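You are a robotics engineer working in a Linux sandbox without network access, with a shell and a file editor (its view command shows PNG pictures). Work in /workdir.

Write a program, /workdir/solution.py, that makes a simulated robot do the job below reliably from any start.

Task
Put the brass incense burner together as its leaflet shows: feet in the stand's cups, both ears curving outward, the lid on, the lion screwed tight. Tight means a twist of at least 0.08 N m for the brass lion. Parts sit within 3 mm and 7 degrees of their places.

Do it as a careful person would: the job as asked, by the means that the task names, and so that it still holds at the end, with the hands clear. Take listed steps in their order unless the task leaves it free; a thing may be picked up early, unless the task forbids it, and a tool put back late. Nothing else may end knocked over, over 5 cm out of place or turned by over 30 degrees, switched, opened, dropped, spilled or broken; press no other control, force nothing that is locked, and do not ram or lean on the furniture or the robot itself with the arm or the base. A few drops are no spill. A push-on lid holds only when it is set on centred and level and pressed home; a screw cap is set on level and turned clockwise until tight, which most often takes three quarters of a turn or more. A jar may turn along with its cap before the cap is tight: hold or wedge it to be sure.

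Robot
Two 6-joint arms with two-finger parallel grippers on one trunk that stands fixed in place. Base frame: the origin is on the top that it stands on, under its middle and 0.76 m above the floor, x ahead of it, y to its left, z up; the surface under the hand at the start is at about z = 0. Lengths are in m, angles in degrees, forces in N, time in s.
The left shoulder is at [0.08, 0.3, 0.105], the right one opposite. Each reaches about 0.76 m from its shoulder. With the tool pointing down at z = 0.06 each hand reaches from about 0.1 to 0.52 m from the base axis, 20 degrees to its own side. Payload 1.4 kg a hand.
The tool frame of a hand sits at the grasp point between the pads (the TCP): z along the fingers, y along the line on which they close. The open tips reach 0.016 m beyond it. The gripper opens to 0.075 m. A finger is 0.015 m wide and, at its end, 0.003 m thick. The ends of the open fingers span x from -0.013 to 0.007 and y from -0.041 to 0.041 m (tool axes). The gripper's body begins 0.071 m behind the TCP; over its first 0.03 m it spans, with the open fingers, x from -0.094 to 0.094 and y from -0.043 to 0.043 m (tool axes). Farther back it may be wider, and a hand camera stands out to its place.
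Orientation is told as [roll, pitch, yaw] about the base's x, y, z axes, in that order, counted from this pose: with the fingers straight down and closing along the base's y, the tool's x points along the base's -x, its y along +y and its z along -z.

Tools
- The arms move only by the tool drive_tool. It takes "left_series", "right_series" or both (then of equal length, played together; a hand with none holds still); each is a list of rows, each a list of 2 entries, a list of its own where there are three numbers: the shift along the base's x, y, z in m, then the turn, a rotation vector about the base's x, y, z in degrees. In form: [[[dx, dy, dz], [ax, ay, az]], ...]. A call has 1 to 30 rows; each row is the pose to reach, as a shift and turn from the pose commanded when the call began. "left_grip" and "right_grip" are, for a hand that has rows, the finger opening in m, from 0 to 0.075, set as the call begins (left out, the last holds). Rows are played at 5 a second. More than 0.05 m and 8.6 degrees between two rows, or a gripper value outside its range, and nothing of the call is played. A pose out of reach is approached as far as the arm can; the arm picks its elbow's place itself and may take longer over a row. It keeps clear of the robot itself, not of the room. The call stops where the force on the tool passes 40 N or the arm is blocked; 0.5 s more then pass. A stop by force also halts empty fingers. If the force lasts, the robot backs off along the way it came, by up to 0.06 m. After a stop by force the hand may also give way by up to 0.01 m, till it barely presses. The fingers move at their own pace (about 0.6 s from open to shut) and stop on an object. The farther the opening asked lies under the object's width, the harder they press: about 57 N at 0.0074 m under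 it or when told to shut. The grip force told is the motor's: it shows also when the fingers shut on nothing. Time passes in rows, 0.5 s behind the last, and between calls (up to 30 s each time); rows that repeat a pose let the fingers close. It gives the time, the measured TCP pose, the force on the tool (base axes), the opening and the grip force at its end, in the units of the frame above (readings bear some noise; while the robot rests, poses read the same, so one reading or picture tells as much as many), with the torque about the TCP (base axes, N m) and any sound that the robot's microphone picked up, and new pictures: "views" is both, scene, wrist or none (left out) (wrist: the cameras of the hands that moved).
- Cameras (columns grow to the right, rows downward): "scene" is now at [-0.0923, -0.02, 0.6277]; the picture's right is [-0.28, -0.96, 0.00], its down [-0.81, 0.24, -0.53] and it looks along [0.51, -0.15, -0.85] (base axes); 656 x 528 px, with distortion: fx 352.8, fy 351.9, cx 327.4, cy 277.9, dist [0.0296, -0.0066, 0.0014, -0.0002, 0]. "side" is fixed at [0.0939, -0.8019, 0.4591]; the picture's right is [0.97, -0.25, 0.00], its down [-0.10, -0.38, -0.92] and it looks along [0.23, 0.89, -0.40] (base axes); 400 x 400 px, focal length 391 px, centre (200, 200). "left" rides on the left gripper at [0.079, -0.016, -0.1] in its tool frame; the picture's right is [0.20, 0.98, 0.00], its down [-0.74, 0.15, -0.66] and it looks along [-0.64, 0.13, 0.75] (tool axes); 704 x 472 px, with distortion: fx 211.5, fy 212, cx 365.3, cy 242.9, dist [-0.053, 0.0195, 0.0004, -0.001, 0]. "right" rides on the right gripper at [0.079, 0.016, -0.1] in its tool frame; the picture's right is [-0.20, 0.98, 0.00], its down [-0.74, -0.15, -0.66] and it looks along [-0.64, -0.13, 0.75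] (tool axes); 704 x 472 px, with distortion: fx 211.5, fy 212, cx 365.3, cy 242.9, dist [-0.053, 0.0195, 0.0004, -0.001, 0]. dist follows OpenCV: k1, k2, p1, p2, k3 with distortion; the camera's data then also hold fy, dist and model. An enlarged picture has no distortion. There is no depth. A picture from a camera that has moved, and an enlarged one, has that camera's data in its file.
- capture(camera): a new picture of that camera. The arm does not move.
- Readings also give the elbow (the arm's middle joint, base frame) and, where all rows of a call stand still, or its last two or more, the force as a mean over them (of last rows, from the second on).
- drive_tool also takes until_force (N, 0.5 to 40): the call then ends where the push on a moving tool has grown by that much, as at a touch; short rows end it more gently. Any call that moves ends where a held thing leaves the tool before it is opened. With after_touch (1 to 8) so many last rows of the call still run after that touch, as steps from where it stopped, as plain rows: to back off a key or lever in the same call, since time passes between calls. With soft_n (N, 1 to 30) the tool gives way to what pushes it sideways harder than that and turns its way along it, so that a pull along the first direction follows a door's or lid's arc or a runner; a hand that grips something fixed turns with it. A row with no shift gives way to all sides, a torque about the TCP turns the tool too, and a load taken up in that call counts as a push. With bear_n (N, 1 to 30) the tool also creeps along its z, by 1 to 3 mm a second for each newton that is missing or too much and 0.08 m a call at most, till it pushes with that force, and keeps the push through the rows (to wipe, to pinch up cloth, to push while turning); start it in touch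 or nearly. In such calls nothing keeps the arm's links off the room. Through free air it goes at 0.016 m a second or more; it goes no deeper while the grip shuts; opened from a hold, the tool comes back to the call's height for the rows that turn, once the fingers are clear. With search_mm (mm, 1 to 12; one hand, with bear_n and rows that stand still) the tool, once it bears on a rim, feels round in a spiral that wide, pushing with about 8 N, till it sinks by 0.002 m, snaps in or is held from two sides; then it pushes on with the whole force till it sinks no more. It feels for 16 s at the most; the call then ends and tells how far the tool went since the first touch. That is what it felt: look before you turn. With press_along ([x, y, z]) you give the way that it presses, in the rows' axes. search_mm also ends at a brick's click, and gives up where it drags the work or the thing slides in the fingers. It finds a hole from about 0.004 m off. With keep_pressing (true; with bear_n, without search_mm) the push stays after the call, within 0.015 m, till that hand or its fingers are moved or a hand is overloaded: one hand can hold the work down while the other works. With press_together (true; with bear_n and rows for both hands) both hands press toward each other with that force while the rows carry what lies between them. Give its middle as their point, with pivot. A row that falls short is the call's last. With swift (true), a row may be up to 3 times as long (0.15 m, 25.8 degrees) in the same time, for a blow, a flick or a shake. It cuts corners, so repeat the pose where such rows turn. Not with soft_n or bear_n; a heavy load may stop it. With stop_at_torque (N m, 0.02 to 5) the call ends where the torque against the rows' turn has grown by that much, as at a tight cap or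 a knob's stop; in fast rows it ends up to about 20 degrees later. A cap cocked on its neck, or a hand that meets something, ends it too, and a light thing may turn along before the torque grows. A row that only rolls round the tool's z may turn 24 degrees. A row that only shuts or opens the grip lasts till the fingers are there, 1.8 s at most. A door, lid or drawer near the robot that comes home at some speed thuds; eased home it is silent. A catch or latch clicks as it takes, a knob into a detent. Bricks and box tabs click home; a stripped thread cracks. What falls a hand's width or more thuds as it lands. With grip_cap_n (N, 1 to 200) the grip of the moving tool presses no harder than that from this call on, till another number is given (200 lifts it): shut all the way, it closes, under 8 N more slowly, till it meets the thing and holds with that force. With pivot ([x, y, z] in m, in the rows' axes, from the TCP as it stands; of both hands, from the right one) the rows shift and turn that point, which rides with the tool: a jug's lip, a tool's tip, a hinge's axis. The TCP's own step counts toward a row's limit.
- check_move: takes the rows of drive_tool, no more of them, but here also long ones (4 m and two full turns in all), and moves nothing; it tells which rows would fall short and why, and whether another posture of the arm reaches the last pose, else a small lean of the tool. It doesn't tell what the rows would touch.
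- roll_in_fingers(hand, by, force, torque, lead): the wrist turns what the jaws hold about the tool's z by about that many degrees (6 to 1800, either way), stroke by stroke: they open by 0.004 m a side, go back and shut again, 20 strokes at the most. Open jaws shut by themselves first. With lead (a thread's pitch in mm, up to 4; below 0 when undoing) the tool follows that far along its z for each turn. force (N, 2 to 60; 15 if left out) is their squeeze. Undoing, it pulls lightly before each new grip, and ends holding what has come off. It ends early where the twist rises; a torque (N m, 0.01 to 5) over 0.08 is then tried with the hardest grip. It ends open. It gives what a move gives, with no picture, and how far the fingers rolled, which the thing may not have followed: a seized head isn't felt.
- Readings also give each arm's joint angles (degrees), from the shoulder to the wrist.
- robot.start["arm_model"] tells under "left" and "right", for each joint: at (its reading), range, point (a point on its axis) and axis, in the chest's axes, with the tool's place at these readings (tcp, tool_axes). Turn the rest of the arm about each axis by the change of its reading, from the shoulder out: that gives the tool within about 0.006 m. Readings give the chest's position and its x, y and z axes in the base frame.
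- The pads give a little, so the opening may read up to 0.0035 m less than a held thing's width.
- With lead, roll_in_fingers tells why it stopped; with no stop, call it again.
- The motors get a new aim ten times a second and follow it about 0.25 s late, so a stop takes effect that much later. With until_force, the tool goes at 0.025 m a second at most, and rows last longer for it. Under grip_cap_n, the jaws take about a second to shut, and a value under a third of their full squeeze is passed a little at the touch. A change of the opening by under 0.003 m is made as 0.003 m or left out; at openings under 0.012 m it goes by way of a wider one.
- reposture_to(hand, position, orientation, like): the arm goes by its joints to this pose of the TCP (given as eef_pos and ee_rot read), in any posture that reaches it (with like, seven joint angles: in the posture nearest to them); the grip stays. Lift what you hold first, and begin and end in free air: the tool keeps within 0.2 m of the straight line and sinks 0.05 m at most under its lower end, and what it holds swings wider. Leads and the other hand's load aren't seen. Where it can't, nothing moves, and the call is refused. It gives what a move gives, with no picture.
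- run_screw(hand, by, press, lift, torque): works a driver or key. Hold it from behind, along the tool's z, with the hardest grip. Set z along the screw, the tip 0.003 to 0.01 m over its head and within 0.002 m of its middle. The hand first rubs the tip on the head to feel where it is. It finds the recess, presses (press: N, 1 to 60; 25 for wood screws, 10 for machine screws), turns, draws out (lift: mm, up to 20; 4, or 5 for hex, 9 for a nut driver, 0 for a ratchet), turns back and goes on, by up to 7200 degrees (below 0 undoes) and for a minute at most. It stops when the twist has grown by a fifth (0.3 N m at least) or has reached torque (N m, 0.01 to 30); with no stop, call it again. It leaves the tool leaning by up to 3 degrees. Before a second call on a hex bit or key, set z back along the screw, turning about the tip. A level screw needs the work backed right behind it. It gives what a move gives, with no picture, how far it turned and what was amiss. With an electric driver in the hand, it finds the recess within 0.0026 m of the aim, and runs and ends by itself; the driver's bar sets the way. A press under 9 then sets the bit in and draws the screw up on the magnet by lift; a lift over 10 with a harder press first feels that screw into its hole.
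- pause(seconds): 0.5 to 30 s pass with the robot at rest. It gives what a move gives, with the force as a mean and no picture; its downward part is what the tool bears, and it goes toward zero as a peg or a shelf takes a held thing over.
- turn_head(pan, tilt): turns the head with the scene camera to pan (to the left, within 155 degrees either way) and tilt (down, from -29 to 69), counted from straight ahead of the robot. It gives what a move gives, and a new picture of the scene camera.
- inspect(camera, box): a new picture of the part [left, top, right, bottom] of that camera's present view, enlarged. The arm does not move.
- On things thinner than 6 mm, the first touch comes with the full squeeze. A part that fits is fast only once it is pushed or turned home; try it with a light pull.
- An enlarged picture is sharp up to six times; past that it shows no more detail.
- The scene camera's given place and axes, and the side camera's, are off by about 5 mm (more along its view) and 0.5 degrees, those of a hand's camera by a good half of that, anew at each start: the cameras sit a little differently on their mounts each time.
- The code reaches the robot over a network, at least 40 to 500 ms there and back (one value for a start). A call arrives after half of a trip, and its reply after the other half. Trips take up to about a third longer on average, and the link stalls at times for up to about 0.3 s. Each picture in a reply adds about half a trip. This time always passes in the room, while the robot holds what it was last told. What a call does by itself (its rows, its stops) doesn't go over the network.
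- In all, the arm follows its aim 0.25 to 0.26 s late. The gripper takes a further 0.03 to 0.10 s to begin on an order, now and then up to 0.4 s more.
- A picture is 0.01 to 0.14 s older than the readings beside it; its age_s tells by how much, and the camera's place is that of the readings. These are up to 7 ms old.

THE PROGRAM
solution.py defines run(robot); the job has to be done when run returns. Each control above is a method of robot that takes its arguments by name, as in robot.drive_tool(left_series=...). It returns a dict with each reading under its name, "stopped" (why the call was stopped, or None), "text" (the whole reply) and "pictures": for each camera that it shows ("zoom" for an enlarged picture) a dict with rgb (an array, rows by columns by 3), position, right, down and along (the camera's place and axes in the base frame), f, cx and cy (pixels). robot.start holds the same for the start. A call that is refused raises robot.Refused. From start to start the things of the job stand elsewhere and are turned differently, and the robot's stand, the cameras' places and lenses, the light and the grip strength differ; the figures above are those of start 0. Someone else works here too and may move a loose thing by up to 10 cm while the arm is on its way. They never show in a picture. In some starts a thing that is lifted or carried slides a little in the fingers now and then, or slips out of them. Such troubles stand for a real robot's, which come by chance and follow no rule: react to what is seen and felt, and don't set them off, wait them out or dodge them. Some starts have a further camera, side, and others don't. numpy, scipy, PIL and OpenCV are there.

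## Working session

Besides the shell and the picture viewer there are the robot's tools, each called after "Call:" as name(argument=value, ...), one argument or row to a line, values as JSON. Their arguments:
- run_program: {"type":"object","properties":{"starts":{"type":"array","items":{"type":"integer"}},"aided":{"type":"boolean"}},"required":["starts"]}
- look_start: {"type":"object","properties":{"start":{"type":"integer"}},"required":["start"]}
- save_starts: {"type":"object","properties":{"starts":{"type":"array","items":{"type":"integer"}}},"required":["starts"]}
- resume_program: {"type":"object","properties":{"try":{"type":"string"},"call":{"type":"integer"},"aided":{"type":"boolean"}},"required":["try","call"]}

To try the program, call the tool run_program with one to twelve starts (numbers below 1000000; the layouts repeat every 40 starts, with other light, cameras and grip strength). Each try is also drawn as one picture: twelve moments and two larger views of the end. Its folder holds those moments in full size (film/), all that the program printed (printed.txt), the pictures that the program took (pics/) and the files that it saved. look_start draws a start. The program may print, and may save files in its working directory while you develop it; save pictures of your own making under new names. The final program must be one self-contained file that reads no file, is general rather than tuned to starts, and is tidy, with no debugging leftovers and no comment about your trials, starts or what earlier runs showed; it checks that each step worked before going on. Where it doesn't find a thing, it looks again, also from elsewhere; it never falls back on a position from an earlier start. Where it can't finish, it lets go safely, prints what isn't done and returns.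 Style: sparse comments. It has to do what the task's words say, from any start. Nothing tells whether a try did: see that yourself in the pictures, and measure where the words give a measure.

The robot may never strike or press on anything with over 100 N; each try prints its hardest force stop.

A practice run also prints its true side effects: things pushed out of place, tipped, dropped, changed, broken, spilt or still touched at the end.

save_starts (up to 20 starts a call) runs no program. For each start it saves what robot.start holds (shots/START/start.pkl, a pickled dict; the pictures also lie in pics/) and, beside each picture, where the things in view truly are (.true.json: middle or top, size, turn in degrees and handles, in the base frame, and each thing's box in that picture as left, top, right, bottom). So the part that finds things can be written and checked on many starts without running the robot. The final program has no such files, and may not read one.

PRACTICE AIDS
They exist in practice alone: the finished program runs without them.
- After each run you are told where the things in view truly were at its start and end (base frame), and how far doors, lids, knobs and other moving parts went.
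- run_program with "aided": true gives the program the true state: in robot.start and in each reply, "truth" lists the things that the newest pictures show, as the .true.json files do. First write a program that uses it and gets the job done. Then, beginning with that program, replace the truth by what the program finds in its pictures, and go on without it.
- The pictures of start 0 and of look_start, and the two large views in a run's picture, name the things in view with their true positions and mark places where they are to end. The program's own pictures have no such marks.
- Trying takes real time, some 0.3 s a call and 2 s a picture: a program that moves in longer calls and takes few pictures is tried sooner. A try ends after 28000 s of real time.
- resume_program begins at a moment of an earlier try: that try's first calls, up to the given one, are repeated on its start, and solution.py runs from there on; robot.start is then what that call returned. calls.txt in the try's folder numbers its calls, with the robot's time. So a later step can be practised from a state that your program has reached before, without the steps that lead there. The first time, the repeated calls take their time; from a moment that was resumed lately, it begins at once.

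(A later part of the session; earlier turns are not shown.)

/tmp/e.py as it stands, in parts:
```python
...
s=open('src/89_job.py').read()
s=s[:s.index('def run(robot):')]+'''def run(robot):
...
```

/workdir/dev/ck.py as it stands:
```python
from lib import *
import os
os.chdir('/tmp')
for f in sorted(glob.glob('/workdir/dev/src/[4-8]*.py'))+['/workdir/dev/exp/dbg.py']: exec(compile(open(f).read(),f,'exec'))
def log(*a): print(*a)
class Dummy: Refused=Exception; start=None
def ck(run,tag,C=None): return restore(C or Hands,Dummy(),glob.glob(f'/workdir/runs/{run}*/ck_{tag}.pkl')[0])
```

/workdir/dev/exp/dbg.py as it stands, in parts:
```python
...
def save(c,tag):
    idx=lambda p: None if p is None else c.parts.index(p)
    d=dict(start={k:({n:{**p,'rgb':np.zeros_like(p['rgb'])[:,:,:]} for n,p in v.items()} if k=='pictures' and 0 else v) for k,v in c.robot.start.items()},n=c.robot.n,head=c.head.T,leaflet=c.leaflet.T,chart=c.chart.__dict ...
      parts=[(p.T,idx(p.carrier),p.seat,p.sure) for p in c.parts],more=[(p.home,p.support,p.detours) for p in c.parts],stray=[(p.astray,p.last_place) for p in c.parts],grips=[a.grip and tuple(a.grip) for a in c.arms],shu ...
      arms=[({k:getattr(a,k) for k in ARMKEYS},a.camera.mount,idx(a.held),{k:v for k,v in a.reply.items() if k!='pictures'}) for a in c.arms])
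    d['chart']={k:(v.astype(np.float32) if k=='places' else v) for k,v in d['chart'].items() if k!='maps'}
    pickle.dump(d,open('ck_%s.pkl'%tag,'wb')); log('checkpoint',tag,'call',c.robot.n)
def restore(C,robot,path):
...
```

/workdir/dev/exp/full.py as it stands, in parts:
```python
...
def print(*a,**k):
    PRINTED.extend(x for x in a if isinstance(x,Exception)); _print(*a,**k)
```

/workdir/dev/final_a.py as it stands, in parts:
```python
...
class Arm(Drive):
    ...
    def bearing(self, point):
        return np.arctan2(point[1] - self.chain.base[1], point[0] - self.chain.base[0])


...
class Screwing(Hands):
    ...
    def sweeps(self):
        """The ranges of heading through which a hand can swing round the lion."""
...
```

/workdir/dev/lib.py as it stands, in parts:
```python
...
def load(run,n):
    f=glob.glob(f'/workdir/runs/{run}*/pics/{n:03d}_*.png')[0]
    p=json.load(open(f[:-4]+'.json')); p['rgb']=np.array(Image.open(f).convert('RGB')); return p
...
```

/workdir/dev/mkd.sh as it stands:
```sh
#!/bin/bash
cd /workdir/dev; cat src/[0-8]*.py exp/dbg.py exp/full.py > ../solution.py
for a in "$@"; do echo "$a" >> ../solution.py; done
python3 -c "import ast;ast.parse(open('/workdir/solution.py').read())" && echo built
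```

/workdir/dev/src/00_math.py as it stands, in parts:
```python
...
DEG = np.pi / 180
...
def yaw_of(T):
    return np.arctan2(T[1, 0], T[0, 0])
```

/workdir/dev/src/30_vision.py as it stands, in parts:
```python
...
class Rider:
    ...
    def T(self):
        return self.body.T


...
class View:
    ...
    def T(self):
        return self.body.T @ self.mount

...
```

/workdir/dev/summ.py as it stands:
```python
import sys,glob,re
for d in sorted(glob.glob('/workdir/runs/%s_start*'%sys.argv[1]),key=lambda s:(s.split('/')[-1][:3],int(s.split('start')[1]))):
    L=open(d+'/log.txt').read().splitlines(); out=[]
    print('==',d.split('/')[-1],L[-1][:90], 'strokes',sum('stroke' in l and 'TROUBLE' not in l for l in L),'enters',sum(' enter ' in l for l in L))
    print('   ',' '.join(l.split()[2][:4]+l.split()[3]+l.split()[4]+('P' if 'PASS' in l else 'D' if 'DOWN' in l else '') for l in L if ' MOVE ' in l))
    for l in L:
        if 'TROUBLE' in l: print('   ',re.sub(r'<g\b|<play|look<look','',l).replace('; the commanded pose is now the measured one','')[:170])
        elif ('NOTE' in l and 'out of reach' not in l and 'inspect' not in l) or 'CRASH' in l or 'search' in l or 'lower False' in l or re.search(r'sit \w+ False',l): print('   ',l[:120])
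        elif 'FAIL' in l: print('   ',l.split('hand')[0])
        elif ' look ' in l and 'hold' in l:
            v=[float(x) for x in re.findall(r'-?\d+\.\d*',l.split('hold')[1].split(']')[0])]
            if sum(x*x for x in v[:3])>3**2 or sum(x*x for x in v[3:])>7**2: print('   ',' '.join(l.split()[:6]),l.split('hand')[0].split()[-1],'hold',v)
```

Call:
run_program(
  starts=[123,124,30,31,32,33,34,35,36,37,38,39],
)

```text
start 123: the program ran to its end; ended at 1817 s after 882 calls; force stops 0; side effects: none; picture: runs/046_start123/film.png
truly, at the start (base frame, m): burner stand middle [0.345, -0.006, 0.017], turned -36.0 degrees; burner bowl middle [0.414, -0.193, 0.052], turned -58.0 degrees; burner lid middle [0.234, 0.071, 0.025], turned 38.0 degrees; burner ear middle [0.487, -0.08, 0.053], turned 52.0 degrees; burner ear middle [0.542, -0.123, 0.053], turned 52.0 degrees; brass lion middle [0.155, -0.051, 0.01], turned 165.0 degrees; wooden ear block middle [0.506, -0.113, 0.014], turned -38.0 degrees; sweets box leaflet middle [0.637, 0.326, 0.133], turned 135.0 degrees; burner leaflet middle [0.531, 0.112, 0.133], turned -47.0 degrees; dining chair middle [0.526, -0.313, -0.342], turned -132.0 degrees
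truly, at the end (base frame, m): burner stand middle [0.345, -0.006, 0.017], turned -36.0 degrees; burner bowl middle [0.345, -0.005, 0.078], turned -157.0 degrees; burner lid middle [0.345, -0.005, 0.148], turned -92.0 degrees; burner ear middle [0.278, -0.033, 0.128], turned -157.0 degrees; burner ear middle [0.412, 0.023, 0.128], turned 23.0 degrees; brass lion middle [0.345, -0.007, 0.189], turned -179.0 degrees; fish sauce bottle cap middle [-0.12, -0.163, 0.264], turned 155.0 degrees; fish sauce bottle middle [-0.12, -0.163, 0.134], turned 155.0 degrees
Trying again: the bowl is not where it was expected
Trying again: a pose is out of reach
Trying again: a pose is out of reach
Trying again: a pose is out of reach
Trying again: a pose is out of reach
Trying again: a pose is out of reach
Trying again: a pose is out of reach
Trying again: a pose is out of reach
Trying again: a pose is out of reach
Trying again: a pose is out of reach
Trying again: a pose is out of reach
The burner is assembled.

start 124: the program ran to its end; ended at 1189 s after 657 calls; force stops 0; side effects: none; picture: runs/046_start124/film.png
truly, at the start (base frame, m): burner stand middle [0.332, -0.035, 0.017], turned -45.0 degrees; burner bowl middle [0.392, -0.238, 0.052], turned -19.0 degrees; burner lid middle [0.246, 0.066, 0.025], turned 166.0 degrees; burner ear middle [0.206, -0.061, 0.012], turned -33.0 degrees; burner ear middle [0.565, -0.147, 0.053], turned 38.0 degrees; brass lion middle [0.383, 0.055, 0.01], turned 94.0 degrees; wooden ear block middle [0.532, -0.129, 0.014], turned -52.0 degrees; burner leaflet middle [0.522, 0.112, 0.133], turned -45.0 degrees; sweets box leaflet middle [0.637, 0.326, 0.133], turned 135.0 degrees; dining chair middle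 [0.526, -0.313, -0.342], turned -132.0 degrees
truly, at the end (base frame, m): burner stand middle [0.332, -0.035, 0.017], turned -45.0 degrees; burner bowl middle [0.332, -0.035, 0.078], turned 74.0 degrees; burner lid middle [0.331, -0.035, 0.148], turned 34.0 degrees; burner ear middle [0.312, -0.105, 0.128], turned -106.0 degrees; burner ear middle [0.351, 0.035, 0.128], turned 74.0 degrees; brass lion middle [0.33, -0.034, 0.189], turned 47.0 degrees; fish sauce bottle cap middle [-0.12, -0.163, 0.264], turned 155.0 degrees; fish sauce bottle middle [-0.12, -0.163, 0.134], turned 155.0 degrees
Trying again: the ear has been moved
Trying again: stopped in row 5 (right hand): the held thing left the tool; the commanded pose is now the measured one
Trying again: stopped in row 6 (right hand): the held thing left the tool; the commanded pose is now the measured one
The burner is assembled.

start 30: the program ran to its end; ended at 1139 s after 591 calls; force stops 0; side effects: none; picture: runs/046_start30/film.png
truly, at the start (base frame, m): burner stand middle [0.186, 0.005, 0.017], turned 75.0 degrees; burner bowl middle [0.412, -0.139, 0.052], turned -78.0 degrees; burner lid middle [0.253, 0.158, 0.025], turned -108.0 degrees; burner ear middle [0.469, 0.02, 0.053], turned 52.0 degrees; burner ear middle [0.524, -0.022, 0.053], turned 52.0 degrees; brass lion middle [0.377, 0.077, 0.01], turned 102.0 degrees; burner leaflet middle [0.523, 0.183, 0.133], turned -45.0 degrees; wooden ear block middle [0.487, -0.013, 0.014], turned -38.0 degrees; sweets box leaflet middle [0.637, 0.397, 0.133], turned 135.0 degrees; dining chair middle [0.526, -0.242, -0.342], turned -132.0 degrees
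truly, at the end (base frame, m): burner stand middle [0.186, 0.005, 0.017], turned 75.0 degrees; burner bowl middle [0.186, 0.005, 0.078], turned 73.0 degrees; burner lid middle [0.186, 0.006, 0.148], turned 103.0 degrees; burner ear middle [0.166, -0.064, 0.128], turned -107.0 degrees; burner ear middle [0.207, 0.075, 0.128], turned 73.0 degrees; brass lion middle [0.185, 0.005, 0.189], turned 132.0 degrees
Trying again: the bowl is not where it was expected
The burner is assembled.

start 31: the program ran to its end; ended at 1372 s after 587 calls; force stops 0; side effects: none; picture: runs/046_start31/film.png
truly, at the start (base frame, m): burner stand middle [0.293, 0.016, 0.017], turned -48.0 degrees; burner bowl middle [0.281, -0.187, 0.052], turned -65.0 degrees; burner lid middle [0.306, 0.186, 0.025], turned -48.0 degrees; burner ear middle [0.17, 0.006, 0.012], turned -160.0 degrees; burner ear middle [0.505, -0.064, 0.053], turned 14.0 degrees; brass lion middle [0.203, 0.142, 0.01], turned 117.0 degrees; burner leaflet middle [0.522, 0.183, 0.133], turned -45.0 degrees; wooden ear block middle [0.482, -0.034, 0.014], turned -76.0 degrees; sweets box leaflet middle [0.637, 0.397, 0.133], turned 135.0 degrees; dining chair middle [0.526, -0.242, -0.342], turned -132.0 degrees
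truly, at the end (base frame, m): burner stand middle [0.293, 0.016, 0.017], turned -48.0 degrees; burner bowl middle [0.293, 0.016, 0.078], turned -48.0 degrees; burner lid middle [0.292, 0.017, 0.148], turned -107.0 degrees; burner ear middle [0.245, 0.07, 0.128], turned 132.0 degrees; burner ear middle [0.341, -0.038, 0.128], turned -48.0 degrees; brass lion middle [0.291, 0.018, 0.189], turned 40.0 degrees
Trying again: the bowl is not where it was expected
Trying again: the fingers do not get to the ear
The burner is assembled.

start 32: the program ran to its end; ended at 1285 s after 645 calls; force stops 0; side effects: none; picture: runs/046_start32/film.png
truly, at the start (base frame, m): burner stand middle [0.256, 0.073, 0.017], turned -39.0 degrees; burner bowl middle [0.339, -0.106, 0.052], turned -48.0 degrees; burner lid middle [0.315, 0.18, 0.025], turned -45.0 degrees; burner ear middle [0.355, 0.121, 0.012], turned -31.0 degrees; burner ear middle [0.545, -0.064, 0.053], turned 76.0 degrees; brass lion middle [0.185, -0.033, 0.01], turned -119.0 degrees; burner leaflet middle [0.526, 0.187, 0.133], turned -46.0 degrees; wooden ear block middle [0.507, -0.07, 0.014], turned -14.0 degrees; sweets box leaflet middle [0.637, 0.397, 0.133], turned 135.0 degrees; dining chair middle [0.526, -0.242, -0.342], turned -132.0 degrees
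truly, at the end (base frame, m): burner stand middle [0.256, 0.073, 0.017], turned -39.0 degrees; burner bowl middle [0.256, 0.073, 0.078], turned -159.0 degrees; burner lid middle [0.256, 0.073, 0.148], turned -118.0 degrees; burner ear middle [0.188, 0.048, 0.128], turned -159.0 degrees; burner ear middle [0.323, 0.099, 0.128], turned 21.0 degrees; brass lion middle [0.256, 0.071, 0.189], turned -176.0 degrees; burner leaflet middle [0.526, 0.187, 0.133], turned -46.0 degrees
Trying again: the bowl is not where it was expected
The burner is assembled.

start 33: the program ran to its end; ended at 1821 s after 787 calls; force stops 0; side effects: none; picture: runs/046_start33/film.png
truly, at the start (base frame, m): burner stand middle [0.181, 0.023, 0.017], turned 87.0 degrees; burner bowl middle [0.432, -0.139, 0.052], turned -40.0 degrees; burner lid middle [0.327, 0.103, 0.025], turned 32.0 degrees; burner ear middle [0.451, 0.046, 0.053], turned 33.0 degrees; burner ear middle [0.489, -0.013, 0.053], turned 33.0 degrees; brass lion middle [0.32, -0.014, 0.023], turned -65.0 degrees; burner leaflet middle [0.522, 0.183, 0.133], turned -45.0 degrees; wooden ear block middle [0.458, 0.008, 0.014], turned -57.0 degrees; sweets box leaflet middle [0.637, 0.397, 0.133], turned 135.0 degrees; dining chair middle [0.526, -0.242, -0.342], turned -132.0 degrees
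truly, at the end (base frame, m): burner stand middle [0.181, 0.023, 0.017], turned 87.0 degrees; burner bowl middle [0.182, 0.023, 0.078], turned 86.0 degrees; burner lid middle [0.182, 0.022, 0.148], turned -149.0 degrees; burner ear middle [0.176, -0.049, 0.128], turned -94.0 degrees; burner ear middle [0.187, 0.095, 0.128], turned 86.0 degrees; brass lion middle [0.18, 0.021, 0.189], turned 140.0 degrees
The burner is assembled.

start 34: the program ran to its end; ended at 1176 s after 606 calls; force stops 0; side effects: none; picture: runs/046_start34/film.png
truly, at the start (base frame, m): burner stand middle [0.128, -0.074, 0.017], turned -40.0 degrees; burner bowl middle [0.337, -0.199, 0.052], turned -57.0 degrees; burner lid middle [0.235, 0.083, 0.025], turned -140.0 degrees; burner ear middle [0.415, -0.072, 0.053], turned 44.0 degrees; burner ear middle [0.463, -0.123, 0.053], turned 44.0 degrees; brass lion middle [0.313, -0.004, 0.01], turned -12.0 degrees; sweets box leaflet middle [0.567, 0.326, 0.133], turned 135.0 degrees; wooden ear block middle [0.428, -0.108, 0.014], turned -46.0 degrees; burner leaflet middle [0.682, 0.034, 0.134], turned 38.0 degrees; lotus seed dish middle [0.541, 0.562, 0.023], turned 145.0 degrees; dining chair middle [0.455, -0.313, -0.342], turned -132.0 degrees
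truly, at the end (base frame, m): burner stand middle [0.128, -0.074, 0.017], turned -40.0 degrees; burner bowl middle [0.129, -0.074, 0.078], turned 79.0 degrees; burner lid middle [0.129, -0.074, 0.148], turned 75.0 degrees; burner ear middle [0.143, -0.003, 0.128], turned 79.0 degrees; burner ear middle [0.115, -0.145, 0.128], turned -101.0 degrees; brass lion middle [0.131, -0.073, 0.189], turned -71.0 degrees; lotus seed dish middle [0.541, 0.562, 0.023], turned 145.0 degrees; sweets box leaflet middle [0.567, 0.326, 0.133], turned 135.0 degrees
Trying again: stopped in row 1 (right hand): the held thing left the tool; the commanded pose is now the measured one
The burner is assembled.

start 35: the program ran to its end; ended at 1837 s after 970 calls; force stops 0; side effects: none; picture: runs/046_start35/film.png
truly, at the start (base frame, m): burner stand middle [0.191, 0.0, 0.017], turned 7.0 degrees; burner bowl middle [0.391, -0.111, 0.052], turned -82.0 degrees; burner lid middle [0.294, 0.117, 0.025], turned -13.0 degrees; burner ear middle [0.512, 0.004, 0.053], turned 42.0 degrees; burner ear middle [0.558, -0.049, 0.053], turned 42.0 degrees; brass lion middle [0.239, 0.191, 0.01], turned 71.0 degrees; burner leaflet middle [0.522, 0.183, 0.133], turned -45.0 degrees; wooden ear block middle [0.524, -0.032, 0.014], turned -48.0 degrees; sweets box leaflet middle [0.637, 0.397, 0.133], turned 135.0 degrees; dining chair middle [0.526, -0.242, -0.342], turned -132.0 degrees
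truly, at the end (base frame, m): burner stand middle [0.191, 0.0, 0.017], turned 7.0 degrees; burner bowl middle [0.191, 0.001, 0.078], turned -114.0 degrees; burner lid middle [0.191, 0.001, 0.148], turned -119.0 degrees; burner ear middle [0.162, -0.065, 0.128], turned -114.0 degrees; burner ear middle [0.22, 0.067, 0.128], turned 66.0 degrees; brass lion middle [0.192, 0.0, 0.189], turned -125.0 degrees
Trying again: stopped in row 9 (left hand): the held thing left the tool; the commanded pose is now the measured one
Trying again: stopped in row 5 (left hand): the held thing left the tool; the commanded pose is now the measured one
The burner is assembled.

start 36: the program ran to its end; ended at 1212 s after 657 calls; force stops 0; side effects: none; picture: runs/046_start36/film.png
truly, at the start (base frame, m): burner stand middle [0.332, 0.035, 0.017], turned -45.0 degrees; burner bowl middle [0.374, -0.155, 0.052], turned -66.0 degrees; burner lid middle [0.258, 0.16, 0.025], turned -145.0 degrees; burner ear middle [0.45, -0.029, 0.053], turned 61.0 degrees; burner ear middle [0.511, -0.063, 0.053], turned 61.0 degrees; brass lion middle [0.219, 0.005, 0.01], turned -22.0 degrees; burner leaflet middle [0.523, 0.184, 0.133], turned -45.0 degrees; wooden ear block middle [0.473, -0.059, 0.014], turned -29.0 degrees; sweets box leaflet middle [0.637, 0.397, 0.133], turned 135.0 degrees; dining chair middle [0.526, -0.242, -0.342], turned -132.0 degrees
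truly, at the end (base frame, m): burner stand middle [0.332, 0.035, 0.017], turned -45.0 degrees; burner bowl middle [0.332, 0.036, 0.078], turned 74.0 degrees; burner lid middle [0.332, 0.036, 0.148], turned 39.0 degrees; burner ear middle [0.312, -0.034, 0.128], turned -106.0 degrees; burner ear middle [0.352, 0.105, 0.128], turned 74.0 degrees; brass lion middle [0.33, 0.038, 0.189], turned 49.0 degrees
Trying again: stopped in row 6 (right hand): the held thing left the tool; the commanded pose is now the measured one
The burner is assembled.

start 37: the program ran to its end; ended at 1110 s after 558 calls; force stops 0; side effects: none; picture: runs/046_start37/film.png
truly, at the start (base frame, m): burner stand middle [0.173, -0.013, 0.017], turned 149.0 degrees; burner bowl middle [0.375, -0.171, 0.052], turned -20.0 degrees; burner lid middle [0.327, 0.049, 0.025], turned -27.0 degrees; burner ear middle [0.502, -0.021, 0.053], turned 16.0 degrees; burner ear middle [0.521, -0.088, 0.053], turned 16.0 degrees; brass lion middle [0.262, 0.134, 0.01], turned 34.0 degrees; burner leaflet middle [0.523, 0.184, 0.133], turned -45.0 degrees; wooden ear block middle [0.497, -0.058, 0.014], turned -74.0 degrees; sweets box leaflet middle [0.637, 0.397, 0.133], turned 135.0 degrees; dining chair middle [0.526, -0.242, -0.342], turned -132.0 degrees
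truly, at the end (base frame, m): burner stand middle [0.173, -0.013, 0.017], turned 149.0 degrees; burner bowl middle [0.173, -0.013, 0.078], turned -92.0 degrees; burner lid middle [0.174, -0.012, 0.148], turned 151.0 degrees; burner ear middle [0.171, -0.085, 0.128], turned -92.0 degrees; burner ear middle [0.175, 0.059, 0.128], turned 88.0 degrees; brass lion middle [0.175, -0.012, 0.189], turned -74.0 degrees
The burner is assembled.

start 38: the program ran to its end; ended at 1165 s after 527 calls; force stops 0; side effects: none; picture: runs/046_start38/film.png
truly, at the start (base frame, m): burner stand middle [0.297, 0.0, 0.017], turned -45.0 degrees; burner bowl middle [0.403, -0.174, 0.052], turned -31.0 degrees; burner lid middle [0.25, 0.165, 0.025], turned -38.0 degrees; burner ear middle [0.183, -0.096, 0.012], turned 149.0 degrees; burner ear middle [0.505, -0.063, 0.053], turned 47.0 degrees; brass lion middle [0.167, 0.065, 0.01], turned 1.0 degrees; wooden ear block middle [0.469, -0.05, 0.014], turned -43.0 degrees; burner leaflet middle [0.487, 0.148, 0.133], turned -45.0 degrees; sweets box leaflet middle [0.602, 0.362, 0.133], turned 135.0 degrees; dining chair middle [0.491, -0.277, -0.342], turned -132.0 degrees
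truly, at the end (base frame, m): burner stand middle [0.297, 0.0, 0.017], turned -45.0 degrees; burner bowl middle [0.297, 0.0, 0.078], turned 74.0 degrees; burner lid middle [0.296, 0.0, 0.148], turned -157.0 degrees; burner ear middle [0.277, -0.07, 0.128], turned -106.0 degrees; burner ear middle [0.317, 0.07, 0.128], turned 74.0 degrees; brass lion middle [0.294, 0.0, 0.189], turned 103.0 degrees
The burner is assembled.

start 39: the program ran to its end; ended at 1784 s after 822 calls; force stops 0; side effects: none; picture: runs/046_start39/film.png
truly, at the start (base frame, m): burner stand middle [0.336, 0.058, 0.017], turned -41.0 degrees; burner bowl middle [0.305, -0.173, 0.052], turned -75.0 degrees; burner lid middle [0.187, 0.039, 0.025], turned -44.0 degrees; burner ear middle [0.41, -0.056, 0.053], turned 48.0 degrees; burner ear middle [0.462, -0.103, 0.053], turned 48.0 degrees; brass lion middle [0.206, 0.157, 0.01], turned -22.0 degrees; burner leaflet middle [0.522, 0.183, 0.133], turned -45.0 degrees; wooden ear block middle [0.426, -0.091, 0.014], turned -42.0 degrees; sweets box leaflet middle [0.637, 0.397, 0.133], turned 135.0 degrees; dining chair middle [0.526, -0.242, -0.342], turned -132.0 degrees
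truly, at the end (base frame, m): burner stand middle [0.336, 0.058, 0.017], turned -41.0 degrees; burner bowl middle [0.336, 0.058, 0.078], turned -161.0 degrees; burner lid middle [0.337, 0.058, 0.148], turned -26.0 degrees; burner ear middle [0.404, 0.082, 0.128], turned 19.0 degrees; burner ear middle [0.267, 0.035, 0.128], turned -161.0 degrees; brass lion middle [0.134, 0.098, 0.01], turned -123.0 degrees
Trying again: the lid is not where it was expected
Trying again: a pose is out of reach
Trying again: a pose is out of reach
Trying again: a pose is out of reach
Trying again: a pose is out of reach
Trying again: a pose is out of reach
Trying again: a pose is out of reach
Trying again: a pose is out of reach
Trying again: a pose is out of reach
Trying again: a pose is out of reach
Trying again: a pose is out of reach
Trying again: a pose is out of reach
Trying again: a pose is out of reach
Trying again: a pose is out of reach
Trying again: a pose is out of reach
Trying again: a pose is out of reach
Trying again: a pose is out of reach
Trying again: a pose is out of reach
Trying again: a pose is out of reach
Trying again: a pose is out of reach
Not done: the lion is not in its place; the lion is not screwed tight
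```

View /workdir/runs/046_start39/film.png

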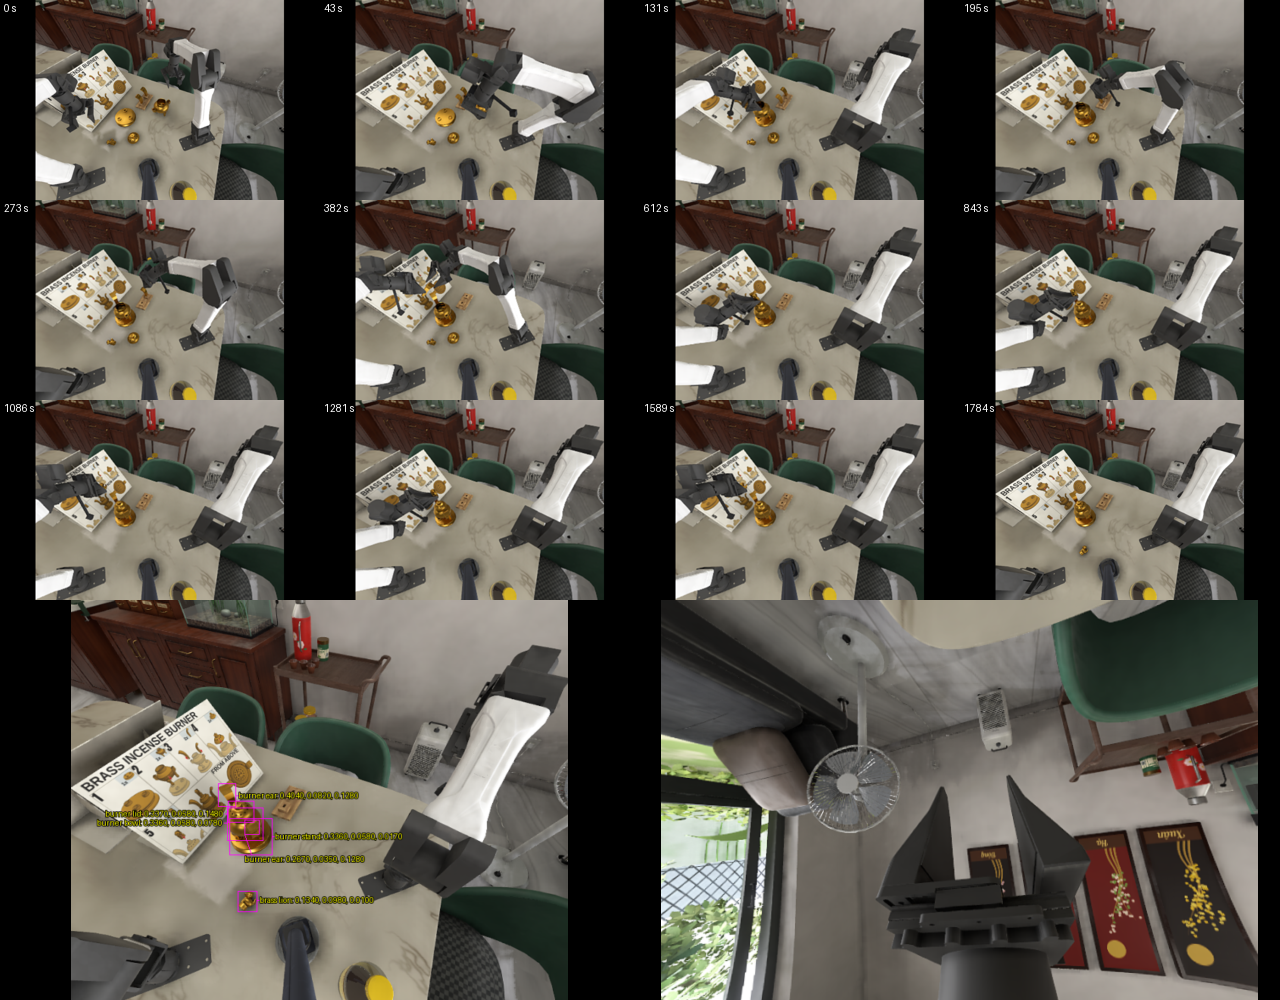

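```bash
cd /workdir/dev; ./mkd.sh ATTEMPTS=8
```

```text
built
```

Call:
run_program(
  starts=[39,123,33,35],
  aided=true,
)

```text
start 39: the program ran to its end; ended at 1045 s after 554 calls; force stops 0; side effects: none; picture: runs/047_start39/film.png
truly, at the start (base frame, m): burner stand middle [0.336, 0.058, 0.017], turned -41.0 degrees; burner bowl middle [0.305, -0.173, 0.052], turned -75.0 degrees; burner lid middle [0.187, 0.039, 0.025], turned -44.0 degrees; burner ear middle [0.41, -0.056, 0.053], turned 48.0 degrees; burner ear middle [0.462, -0.103, 0.053], turned 48.0 degrees; brass lion middle [0.206, 0.157, 0.01], turned -22.0 degrees; burner leaflet middle [0.522, 0.183, 0.133], turned -45.0 degrees; wooden ear block middle [0.426, -0.091, 0.014], turned -42.0 degrees; sweets box leaflet middle [0.637, 0.397, 0.133], turned 135.0 degrees; dining chair middle [0.526, -0.242, -0.342], turned -132.0 degrees
truly, at the end (base frame, m): burner stand middle [0.336, 0.058, 0.017], turned -41.0 degrees; burner bowl middle [0.335, 0.058, 0.078], turned -161.0 degrees; burner lid middle [0.334, 0.058, 0.148], turned -131.0 degrees; burner ear middle [0.404, 0.081, 0.128], turned 19.0 degrees; burner ear middle [0.266, 0.035, 0.128], turned -161.0 degrees; brass lion middle [0.333, 0.059, 0.189], turned 52.0 degrees
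The burner is assembled.

start 123: the program ran to its end; ended at 1104 s after 565 calls; force stops 0; side effects: none; picture: runs/047_start123/film.png
truly, at the start (base frame, m): burner stand middle [0.345, -0.006, 0.017], turned -36.0 degrees; burner bowl middle [0.414, -0.193, 0.052], turned -58.0 degrees; burner lid middle [0.234, 0.071, 0.025], turned 38.0 degrees; burner ear middle [0.487, -0.08, 0.053], turned 52.0 degrees; burner ear middle [0.542, -0.123, 0.053], turned 52.0 degrees; brass lion middle [0.155, -0.051, 0.01], turned 165.0 degrees; wooden ear block middle [0.506, -0.113, 0.014], turned -38.0 degrees; sweets box leaflet middle [0.637, 0.326, 0.133], turned 135.0 degrees; burner leaflet middle [0.531, 0.112, 0.133], turned -47.0 degrees; dining chair middle [0.526, -0.313, -0.342], turned -132.0 degrees
truly, at the end (base frame, m): burner stand middle [0.345, -0.006, 0.017], turned -36.0 degrees; burner bowl middle [0.346, -0.005, 0.078], turned 83.0 degrees; burner lid middle [0.345, -0.005, 0.148], turned -97.0 degrees; burner ear middle [0.337, -0.077, 0.128], turned -97.0 degrees; burner ear middle [0.354, 0.067, 0.128], turned 83.0 degrees; brass lion middle [0.344, -0.003, 0.189], turned 46.0 degrees; fish sauce bottle cap middle [-0.12, -0.163, 0.264], turned 155.0 degrees; fish sauce bottle middle [-0.12, -0.163, 0.134], turned 155.0 degrees
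The burner is assembled.

start 33: the program ran to its end; ended at 1819 s after 780 calls; force stops 0; side effects: none; picture: runs/047_start33/film.png
truly, at the start (base frame, m): burner stand middle [0.181, 0.023, 0.017], turned 87.0 degrees; burner bowl middle [0.432, -0.139, 0.052], turned -40.0 degrees; burner lid middle [0.327, 0.103, 0.025], turned 32.0 degrees; burner ear middle [0.451, 0.046, 0.053], turned 33.0 degrees; burner ear middle [0.489, -0.013, 0.053], turned 33.0 degrees; brass lion middle [0.32, -0.014, 0.023], turned -65.0 degrees; burner leaflet middle [0.522, 0.183, 0.133], turned -45.0 degrees; wooden ear block middle [0.458, 0.008, 0.014], turned -57.0 degrees; sweets box leaflet middle [0.637, 0.397, 0.133], turned 135.0 degrees; dining chair middle [0.526, -0.242, -0.342], turned -132.0 degrees
truly, at the end (base frame, m): burner stand middle [0.181, 0.023, 0.017], turned 87.0 degrees; burner bowl middle [0.181, 0.023, 0.078], turned 86.0 degrees; burner lid middle [0.181, 0.022, 0.148], turned -149.0 degrees; burner ear middle [0.176, -0.05, 0.128], turned -94.0 degrees; burner ear middle [0.187, 0.095, 0.128], turned 86.0 degrees; brass lion middle [0.18, 0.02, 0.189], turned 139.0 degrees
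The burner is assembled.

start 35: the program ran to its end; ended at 1686 s after 887 calls; force stops 0; side effects: none; picture: runs/047_start35/film.png
truly, at the start (base frame, m): burner stand middle [0.191, 0.0, 0.017], turned 7.0 degrees; burner bowl middle [0.391, -0.111, 0.052], turned -82.0 degrees; burner lid middle [0.294, 0.117, 0.025], turned -13.0 degrees; burner ear middle [0.512, 0.004, 0.053], turned 42.0 degrees; burner ear middle [0.558, -0.049, 0.053], turned 42.0 degrees; brass lion middle [0.239, 0.191, 0.01], turned 71.0 degrees; burner leaflet middle [0.522, 0.183, 0.133], turned -45.0 degrees; wooden ear block middle [0.524, -0.032, 0.014], turned -48.0 degrees; sweets box leaflet middle [0.637, 0.397, 0.133], turned 135.0 degrees; dining chair middle [0.526, -0.242, -0.342], turned -132.0 degrees
truly, at the end (base frame, m): burner stand middle [0.191, 0.0, 0.017], turned 7.0 degrees; burner bowl middle [0.19, 0.001, 0.078], turned -114.0 degrees; burner lid middle [0.19, 0.001, 0.148], turned -65.0 degrees; burner ear middle [0.221, 0.066, 0.128], turned 66.0 degrees; burner ear middle [0.16, -0.065, 0.128], turned -114.0 degrees; brass lion middle [0.191, 0.0, 0.189], turned -127.0 degrees
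The burner is assembled.
```

```bash
cd /workdir/runs/046_start39; awk '$2>540 && $2<780 {printf "%s:%s:%s ", $1,int($2),substr($4,1,3)}' calls.txt; echo; ls; cd /workdir/dev; python3 summ.py 047
```

```text
287:540:dri 288:542:dri 289:542:ins 290:543:ins 291:544:dri 292:546:dri 293:549:dri 294:550:ins 295:550:ins 296:556:dri 297:556:ins 298:556:ins 299:557:ins 300:557:ins 301:562:dri 302:562:ins 303:563:ins 304:566:dri 305:566:ins 306:566:ins 307:567:ins 308:567:ins 309:570:dri 310:570:ins 311:571:ins 312:574:dri 313:577:dri 314:581:dri 315:581:ins 316:581:ins 317:590:dri 318:597:dri 319:598:dri 320:599:ins 321:601:dri 322:602:ins 323:602:ins 324:605:dri 325:607:dri 326:609:dri 327:610:dri 328:612:dri 329:612:ins 330:612:ins 331:615:dri 332:616:dri 333:618:dri 334:620:dri 335:620:ins 336:620:ins 337:623:dri 338:623:ins 339:623:ins 340:626:dri 341:627:dri 342:628:dri 343:631:dri 344:638:dri 345:645:dri 346:647:dri 347:647:ins 348:647:ins 349:647:ins 350:647:ins 351:656:dri 352:663:dri 353:663:ins 354:666:dri 355:666:ins 356:666:ins 357:670:dri 358:671:dri 359:673:dri 360:675:dri 361:675:ins 362:675:ins 363:678:dri 364:678:ins 365:678:ins 366:680:dri 367:681:dri 368:683:dri 369:686:dri 370:694:dri 371:700:dri 372:702:dri 373:702:ins 374:702:ins 375:702:ins 376:702:ins 377:711:dri 378:718:dri 379:718:ins 380:721:dri 381:721:ins 382:721:ins 383:724:dri 384:726:dri 385:728:dri 386:729:dri 387:731:dri 388:731:ins 389:731:ins 390:734:dri 391:736:dri 392:737:dri 393:739:dri 394:739:ins 395:739:ins 396:742:dri 397:742:ins 398:742:ins 399:745:dri 400:746:dri 401:747:dri 402:750:dri 403:758:dri 404:765:dri 405:766:dri 406:766:ins 407:766:ins 408:767:ins 409:767:ins 410:776:dri 
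calls.txt
film
film.png
pics
printed.txt
solution.py
== 047_start33 1816 END calls 780 cpu 206 [] strokes 24 enters 14
    bowl0.2r ear0.6l ear0.0r lid0.0r lion1.5r
    234 look 14 l ok x1 ear:0.70/0.85 hold [4.5, 1.8, 1.4, -1.0, 1.3, 1.3]
== 047_start35 1685 END calls 887 cpu 230 [] strokes 22 enters 14
    lion7.8lD bowl0.0l ear0.0r ear9.8rP ear5.0lP ear0.4r lid0.4l lion3.4r
== 047_start39 1044 END calls 554 cpu 137 [] strokes 14 enters 1
    bowl0.6l ear0.0r ear9.3rP ear4.6lP ear0.1r lid0.3l lion1.5l
== 047_start123 1103 END calls 565 cpu 183 [] strokes 15 enters 1
    bowl0.5r ear0.1r ear9.4rP ear4.7lP ear0.2r lid0.0r lion0.5l
```

```bash
cd /workdir/dev; cat > cp.py <<'E'
import sys,glob,json,numpy as np
from PIL import Image, ImageDraw
d='/workdir/runs/'+sys.argv[1]; calls=[l.split() for l in open(d+'/calls.txt')]
ins=[int(c[0]) for c in calls if c[-1]=='inspect']; fs=sorted(glob.glob(d+'/pics/*_zoom.png'),key=lambda f:int(f.split('/')[-1].split('_')[0]))
print(len(ins),len(fs)); ims=[]
for n in map(int,sys.argv[2:]):
    f=fs[ins.index(n)]; i=Image.open(f).convert('RGB'); j=json.load(open(f[:-3]+'json')); print(n,f[-14:],j['position'],j['along'])
    i=i.resize((400,int(i.height*400/i.width))); ImageDraw.Draw(i).text((3,3),str(n),fill=(255,0,0)); ims.append(i)
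H=max(i.height for i in ims); M=Image.new('RGB',(1600,H*((len(ims)+3)//4)))
for k,i in enumerate(ims): M.paste(i,(k%4*400,k//4*H))
M.save('/tmp/m.png')
E
python3 cp.py 046_start39 315 316 322 323 329 330 335 336 338 339 364 365
```

```text
357 357
315 s/353_zoom.png [0.1541, 0.0735, 0.1579] [0.3419, 0.6147, -0.7108]
316 s/354_zoom.png [-0.0888, -0.0248, 0.6333] [0.5582, -0.1944, -0.8066]
322 s/360_zoom.png [0.2937, 0.1396, 0.1169] [0.3601, -0.5491, 0.7543]
323 s/361_zoom.png [-0.0888, -0.0248, 0.6333] [0.5582, -0.1944, -0.8066]
329 s/368_zoom.png [0.2937, 0.1403, 0.0857] [0.366, -0.5462, 0.7536]
330 s/369_zoom.png [-0.0888, -0.0248, 0.6333] [0.5582, -0.1944, -0.8066]
335 s/374_zoom.png [0.2956, 0.1385, 0.0849] [0.3531, -0.5424, 0.7624]
336 s/375_zoom.png [-0.0888, -0.0248, 0.6333] [0.5582, -0.1944, -0.8066]
338 s/377_zoom.png [0.2967, 0.1393, 0.0814] [0.3446, -0.5471, 0.763]
339 s/378_zoom.png [-0.0888, -0.0248, 0.6333] [0.5582, -0.1944, -0.8066]
364 s/404_zoom.png [0.2951, 0.1398, 0.0798] [0.3591, -0.5487, 0.755]
365 s/405_zoom.png [-0.0888, -0.0248, 0.6333] [0.5582, -0.1944, -0.8066]
```

View /tmp/m.png

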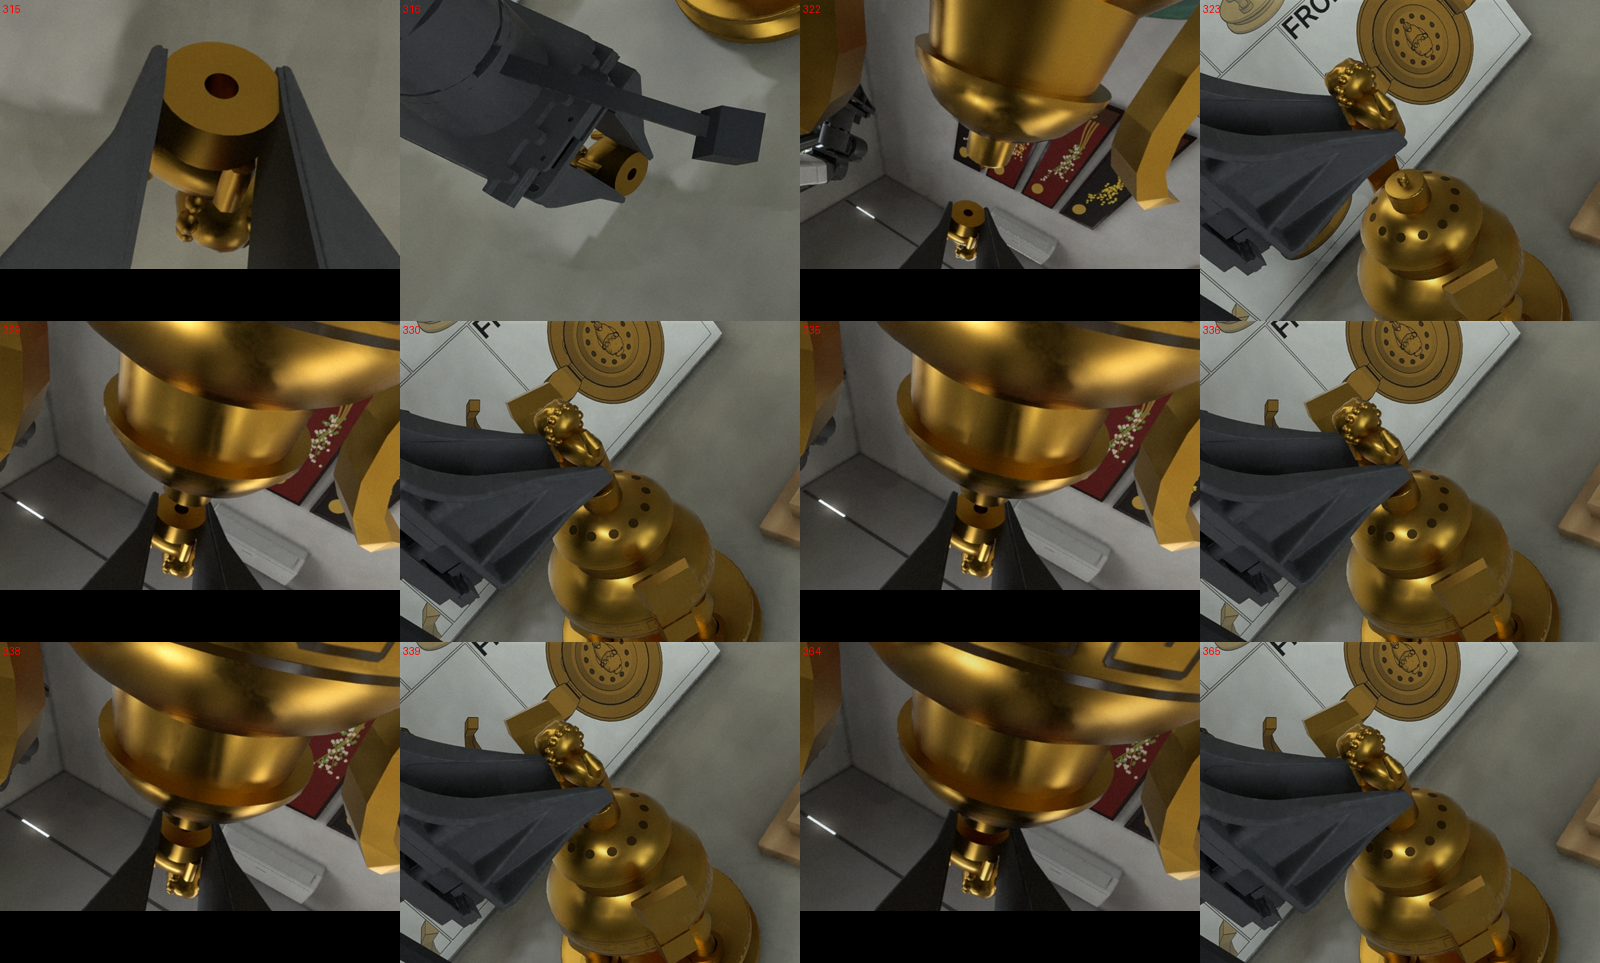

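```bash
cd /workdir/runs/047_start33; grep -E " enter | stroke " log.txt | grep -v TROUBLE | awk '{$1="";printf "%s;",$0}' | cut -c1-1500; echo; cd ../047_start35;  grep -E " enter | stroke " log.txt | awk '{$1="";printf "%s;",$0}' | cut -c1-1500; echo; cd /workdir/dev; cat > t74.py <<'E'
from ck import *
import sys
for run in sys.argv[1:]:
    f=sorted(glob.glob(f'/workdir/runs/{run}*/ck_*.pkl'))[-1]
    c=restore(Job,Dummy(),f); print(run,c.stand.T[:2,3],yaw_of(c.bowl.T)/DEG,[a.bearing(c.lion.middle)/DEG for a in c.arms])
    print('  ',*['%s t%.0f %.0f..%.0f;'%(s.arm.side[0],s.tilt/DEG,s.low/DEG,s.high/DEG) for s in c.sweeps()])
E
export OMP_NUM_THREADS=1 OPENBLAS_NUM_THREADS=1; python3 t74.py 047_start33 047_start35 045_start103 044_start89 044_start94
```

```text
 enter right t23 33..135; stroke 36 push 4; enter left t23 -132..-18; stroke 114 push 4; stroke 44 push 4; enter right t23 33..135; stroke 16 push 4; enter left t23 -132..-18; stroke 114 push 4; stroke 46 push 4; enter right t23 33..135; stroke 15 push 4; enter left t23 -132..-18; stroke 114 push 4; stroke 43 push 4; enter right t23 33..135; stroke 17 push 4; enter left t23 -132..-18; stroke 114 push 4; stroke 46 push 4; enter right t23 33..135; stroke 15 push 4; enter left t23 -132..-18; stroke 114 push 4; stroke 44 push 4; enter right t23 33..135; stroke 17 push 4; enter left t23 -132..-18; stroke 47 push 13; stroke 47 push 13; stroke 47 push 13; stroke 23 push 13; enter right t23 33..135; stroke 16 push 13; enter left t23 -132..-18; stroke 47 push 13; stroke 47 push 13; stroke 47 push 13;

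 enter right t23 15..132; stroke 57 push 4; enter left t23 -137..-11; stroke 126 push 4; stroke 33 push 4; enter right t23 15..132; stroke 31 push 4; enter left t23 -137..-11; stroke 126 push 4; stroke 31 push 4; enter right t23 15..132; stroke 29 push 4; enter left t23 -137..-11; stroke 126 push 4; stroke 32 push 4; enter right t23 15..132; stroke 31 push 4; enter left t23 -137..-11; stroke 126 push 4; stroke 30 push 4; enter right t23 15..132; stroke 30 push 4; enter left t23 -137..-11; stroke 126 push 4; stroke 33 push 13; enter right t23 15..132; stroke 31 push 13; enter left t23 -137..-11; stroke 47 push 13; stroke 47 push 13; stroke 47 push 13; stroke 18 push 13; enter right t23 15..132; stroke 31 push 13; enter left t23 -137..-11; stroke 47 push 13;

047_start33 [0.2 0. ] 86.92120014453748 [np.float64(-66.32520433581233), np.float64(69.32840271702415)]
   l t23 -132..-18; l t30 -135..-21; l t37 -135..-21; l t44 -135..-24; l t51 -132..-30; l t58 -132..-36; r t23 33..135; r t30 36..138; r t37 36..138; r t44 36..141; r t51 36..138; r t58 42..138;
047_start35 [0.2 0. ] -113.48335446380455 [np.float64(-65.37171258870434), np.float64(65.90632911429006)]
   l t23 -137..-11; l t30 -137..-20; l t37 -137..-23; l t44 -137..-23; l t51 -137..-23; l t58 -134..-32; r t23 15..132; r t30 24..135; r t37 24..135; r t44 27..135; r t51 27..135; r t58 33..135;
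045_start103 [0.2 0.1] -98.95905601422471 [np.float64(-53.81238769169989), np.float64(67.25976871426266)]
   l t23 -120..15; l t30 -120..15; l t37 -120..15; l t44 -120..15; l t51 -120..-69; l t51 -36..12; l t58 -117..-81; l t58 -24..12; r t30 4..127; r t37 1..133; r t44 -2..133; r t51 10..136; r t58 25..136;
044_start89 [ 0.1 -0. ] 78.80366342269541 [np.float64(-76.76227916162509), np.float64(72.96574640644022)]
   l t30 -134..-56; l t37 -137..-56; l t44 -140..-59; l t51 -140..-68; l t58 -140..-71; r t23 25..145; r t30 25..145; r t37 43..145; r t44 49..145; r t51 88..142; r t58 103..139;
044_start94 [ 0.2 -0. ] 104.36617823545839 [np.float64(-63.94073994621845), np.float64(63.46805715444796)]
   l t23 -133..2; l t30 -136..5; l t37 -136..-16; l t44 -136..-19; l t51 -133..-22; l t58 -133..-22; r t23 -3..132; r t30 -6..135; r t37 12..135; r t44 18..135; r t51 18..135; r t58 21..132;
```

Call:
save_starts(
  starts=[34,74,114,154,194,234,274,314],
)

```text
shots/34: start.pkl, pics/000_scene.true.json, pics/000_right.true.json, pics/000_left.true.json, pics/000_side.true.json
shots/74: start.pkl, pics/000_scene.true.json, pics/000_right.true.json, pics/000_left.true.json, pics/000_side.true.json
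shots/114: start.pkl, pics/000_scene.true.json, pics/000_right.true.json, pics/000_left.true.json, pics/000_side.true.json
shots/154: start.pkl, pics/000_scene.true.json, pics/000_right.true.json, pics/000_left.true.json, pics/000_side.true.json
shots/194: start.pkl, pics/000_scene.true.json, pics/000_right.true.json, pics/000_left.true.json, pics/000_side.true.json
shots/234: start.pkl, pics/000_scene.true.json, pics/000_right.true.json, pics/000_left.true.json, pics/000_side.true.json
shots/274: start.pkl, pics/000_scene.true.json, pics/000_right.true.json, pics/000_left.true.json, pics/000_side.true.json
shots/314: start.pkl, pics/000_scene.true.json, pics/000_right.true.json, pics/000_left.true.json, pics/000_side.true.json
```

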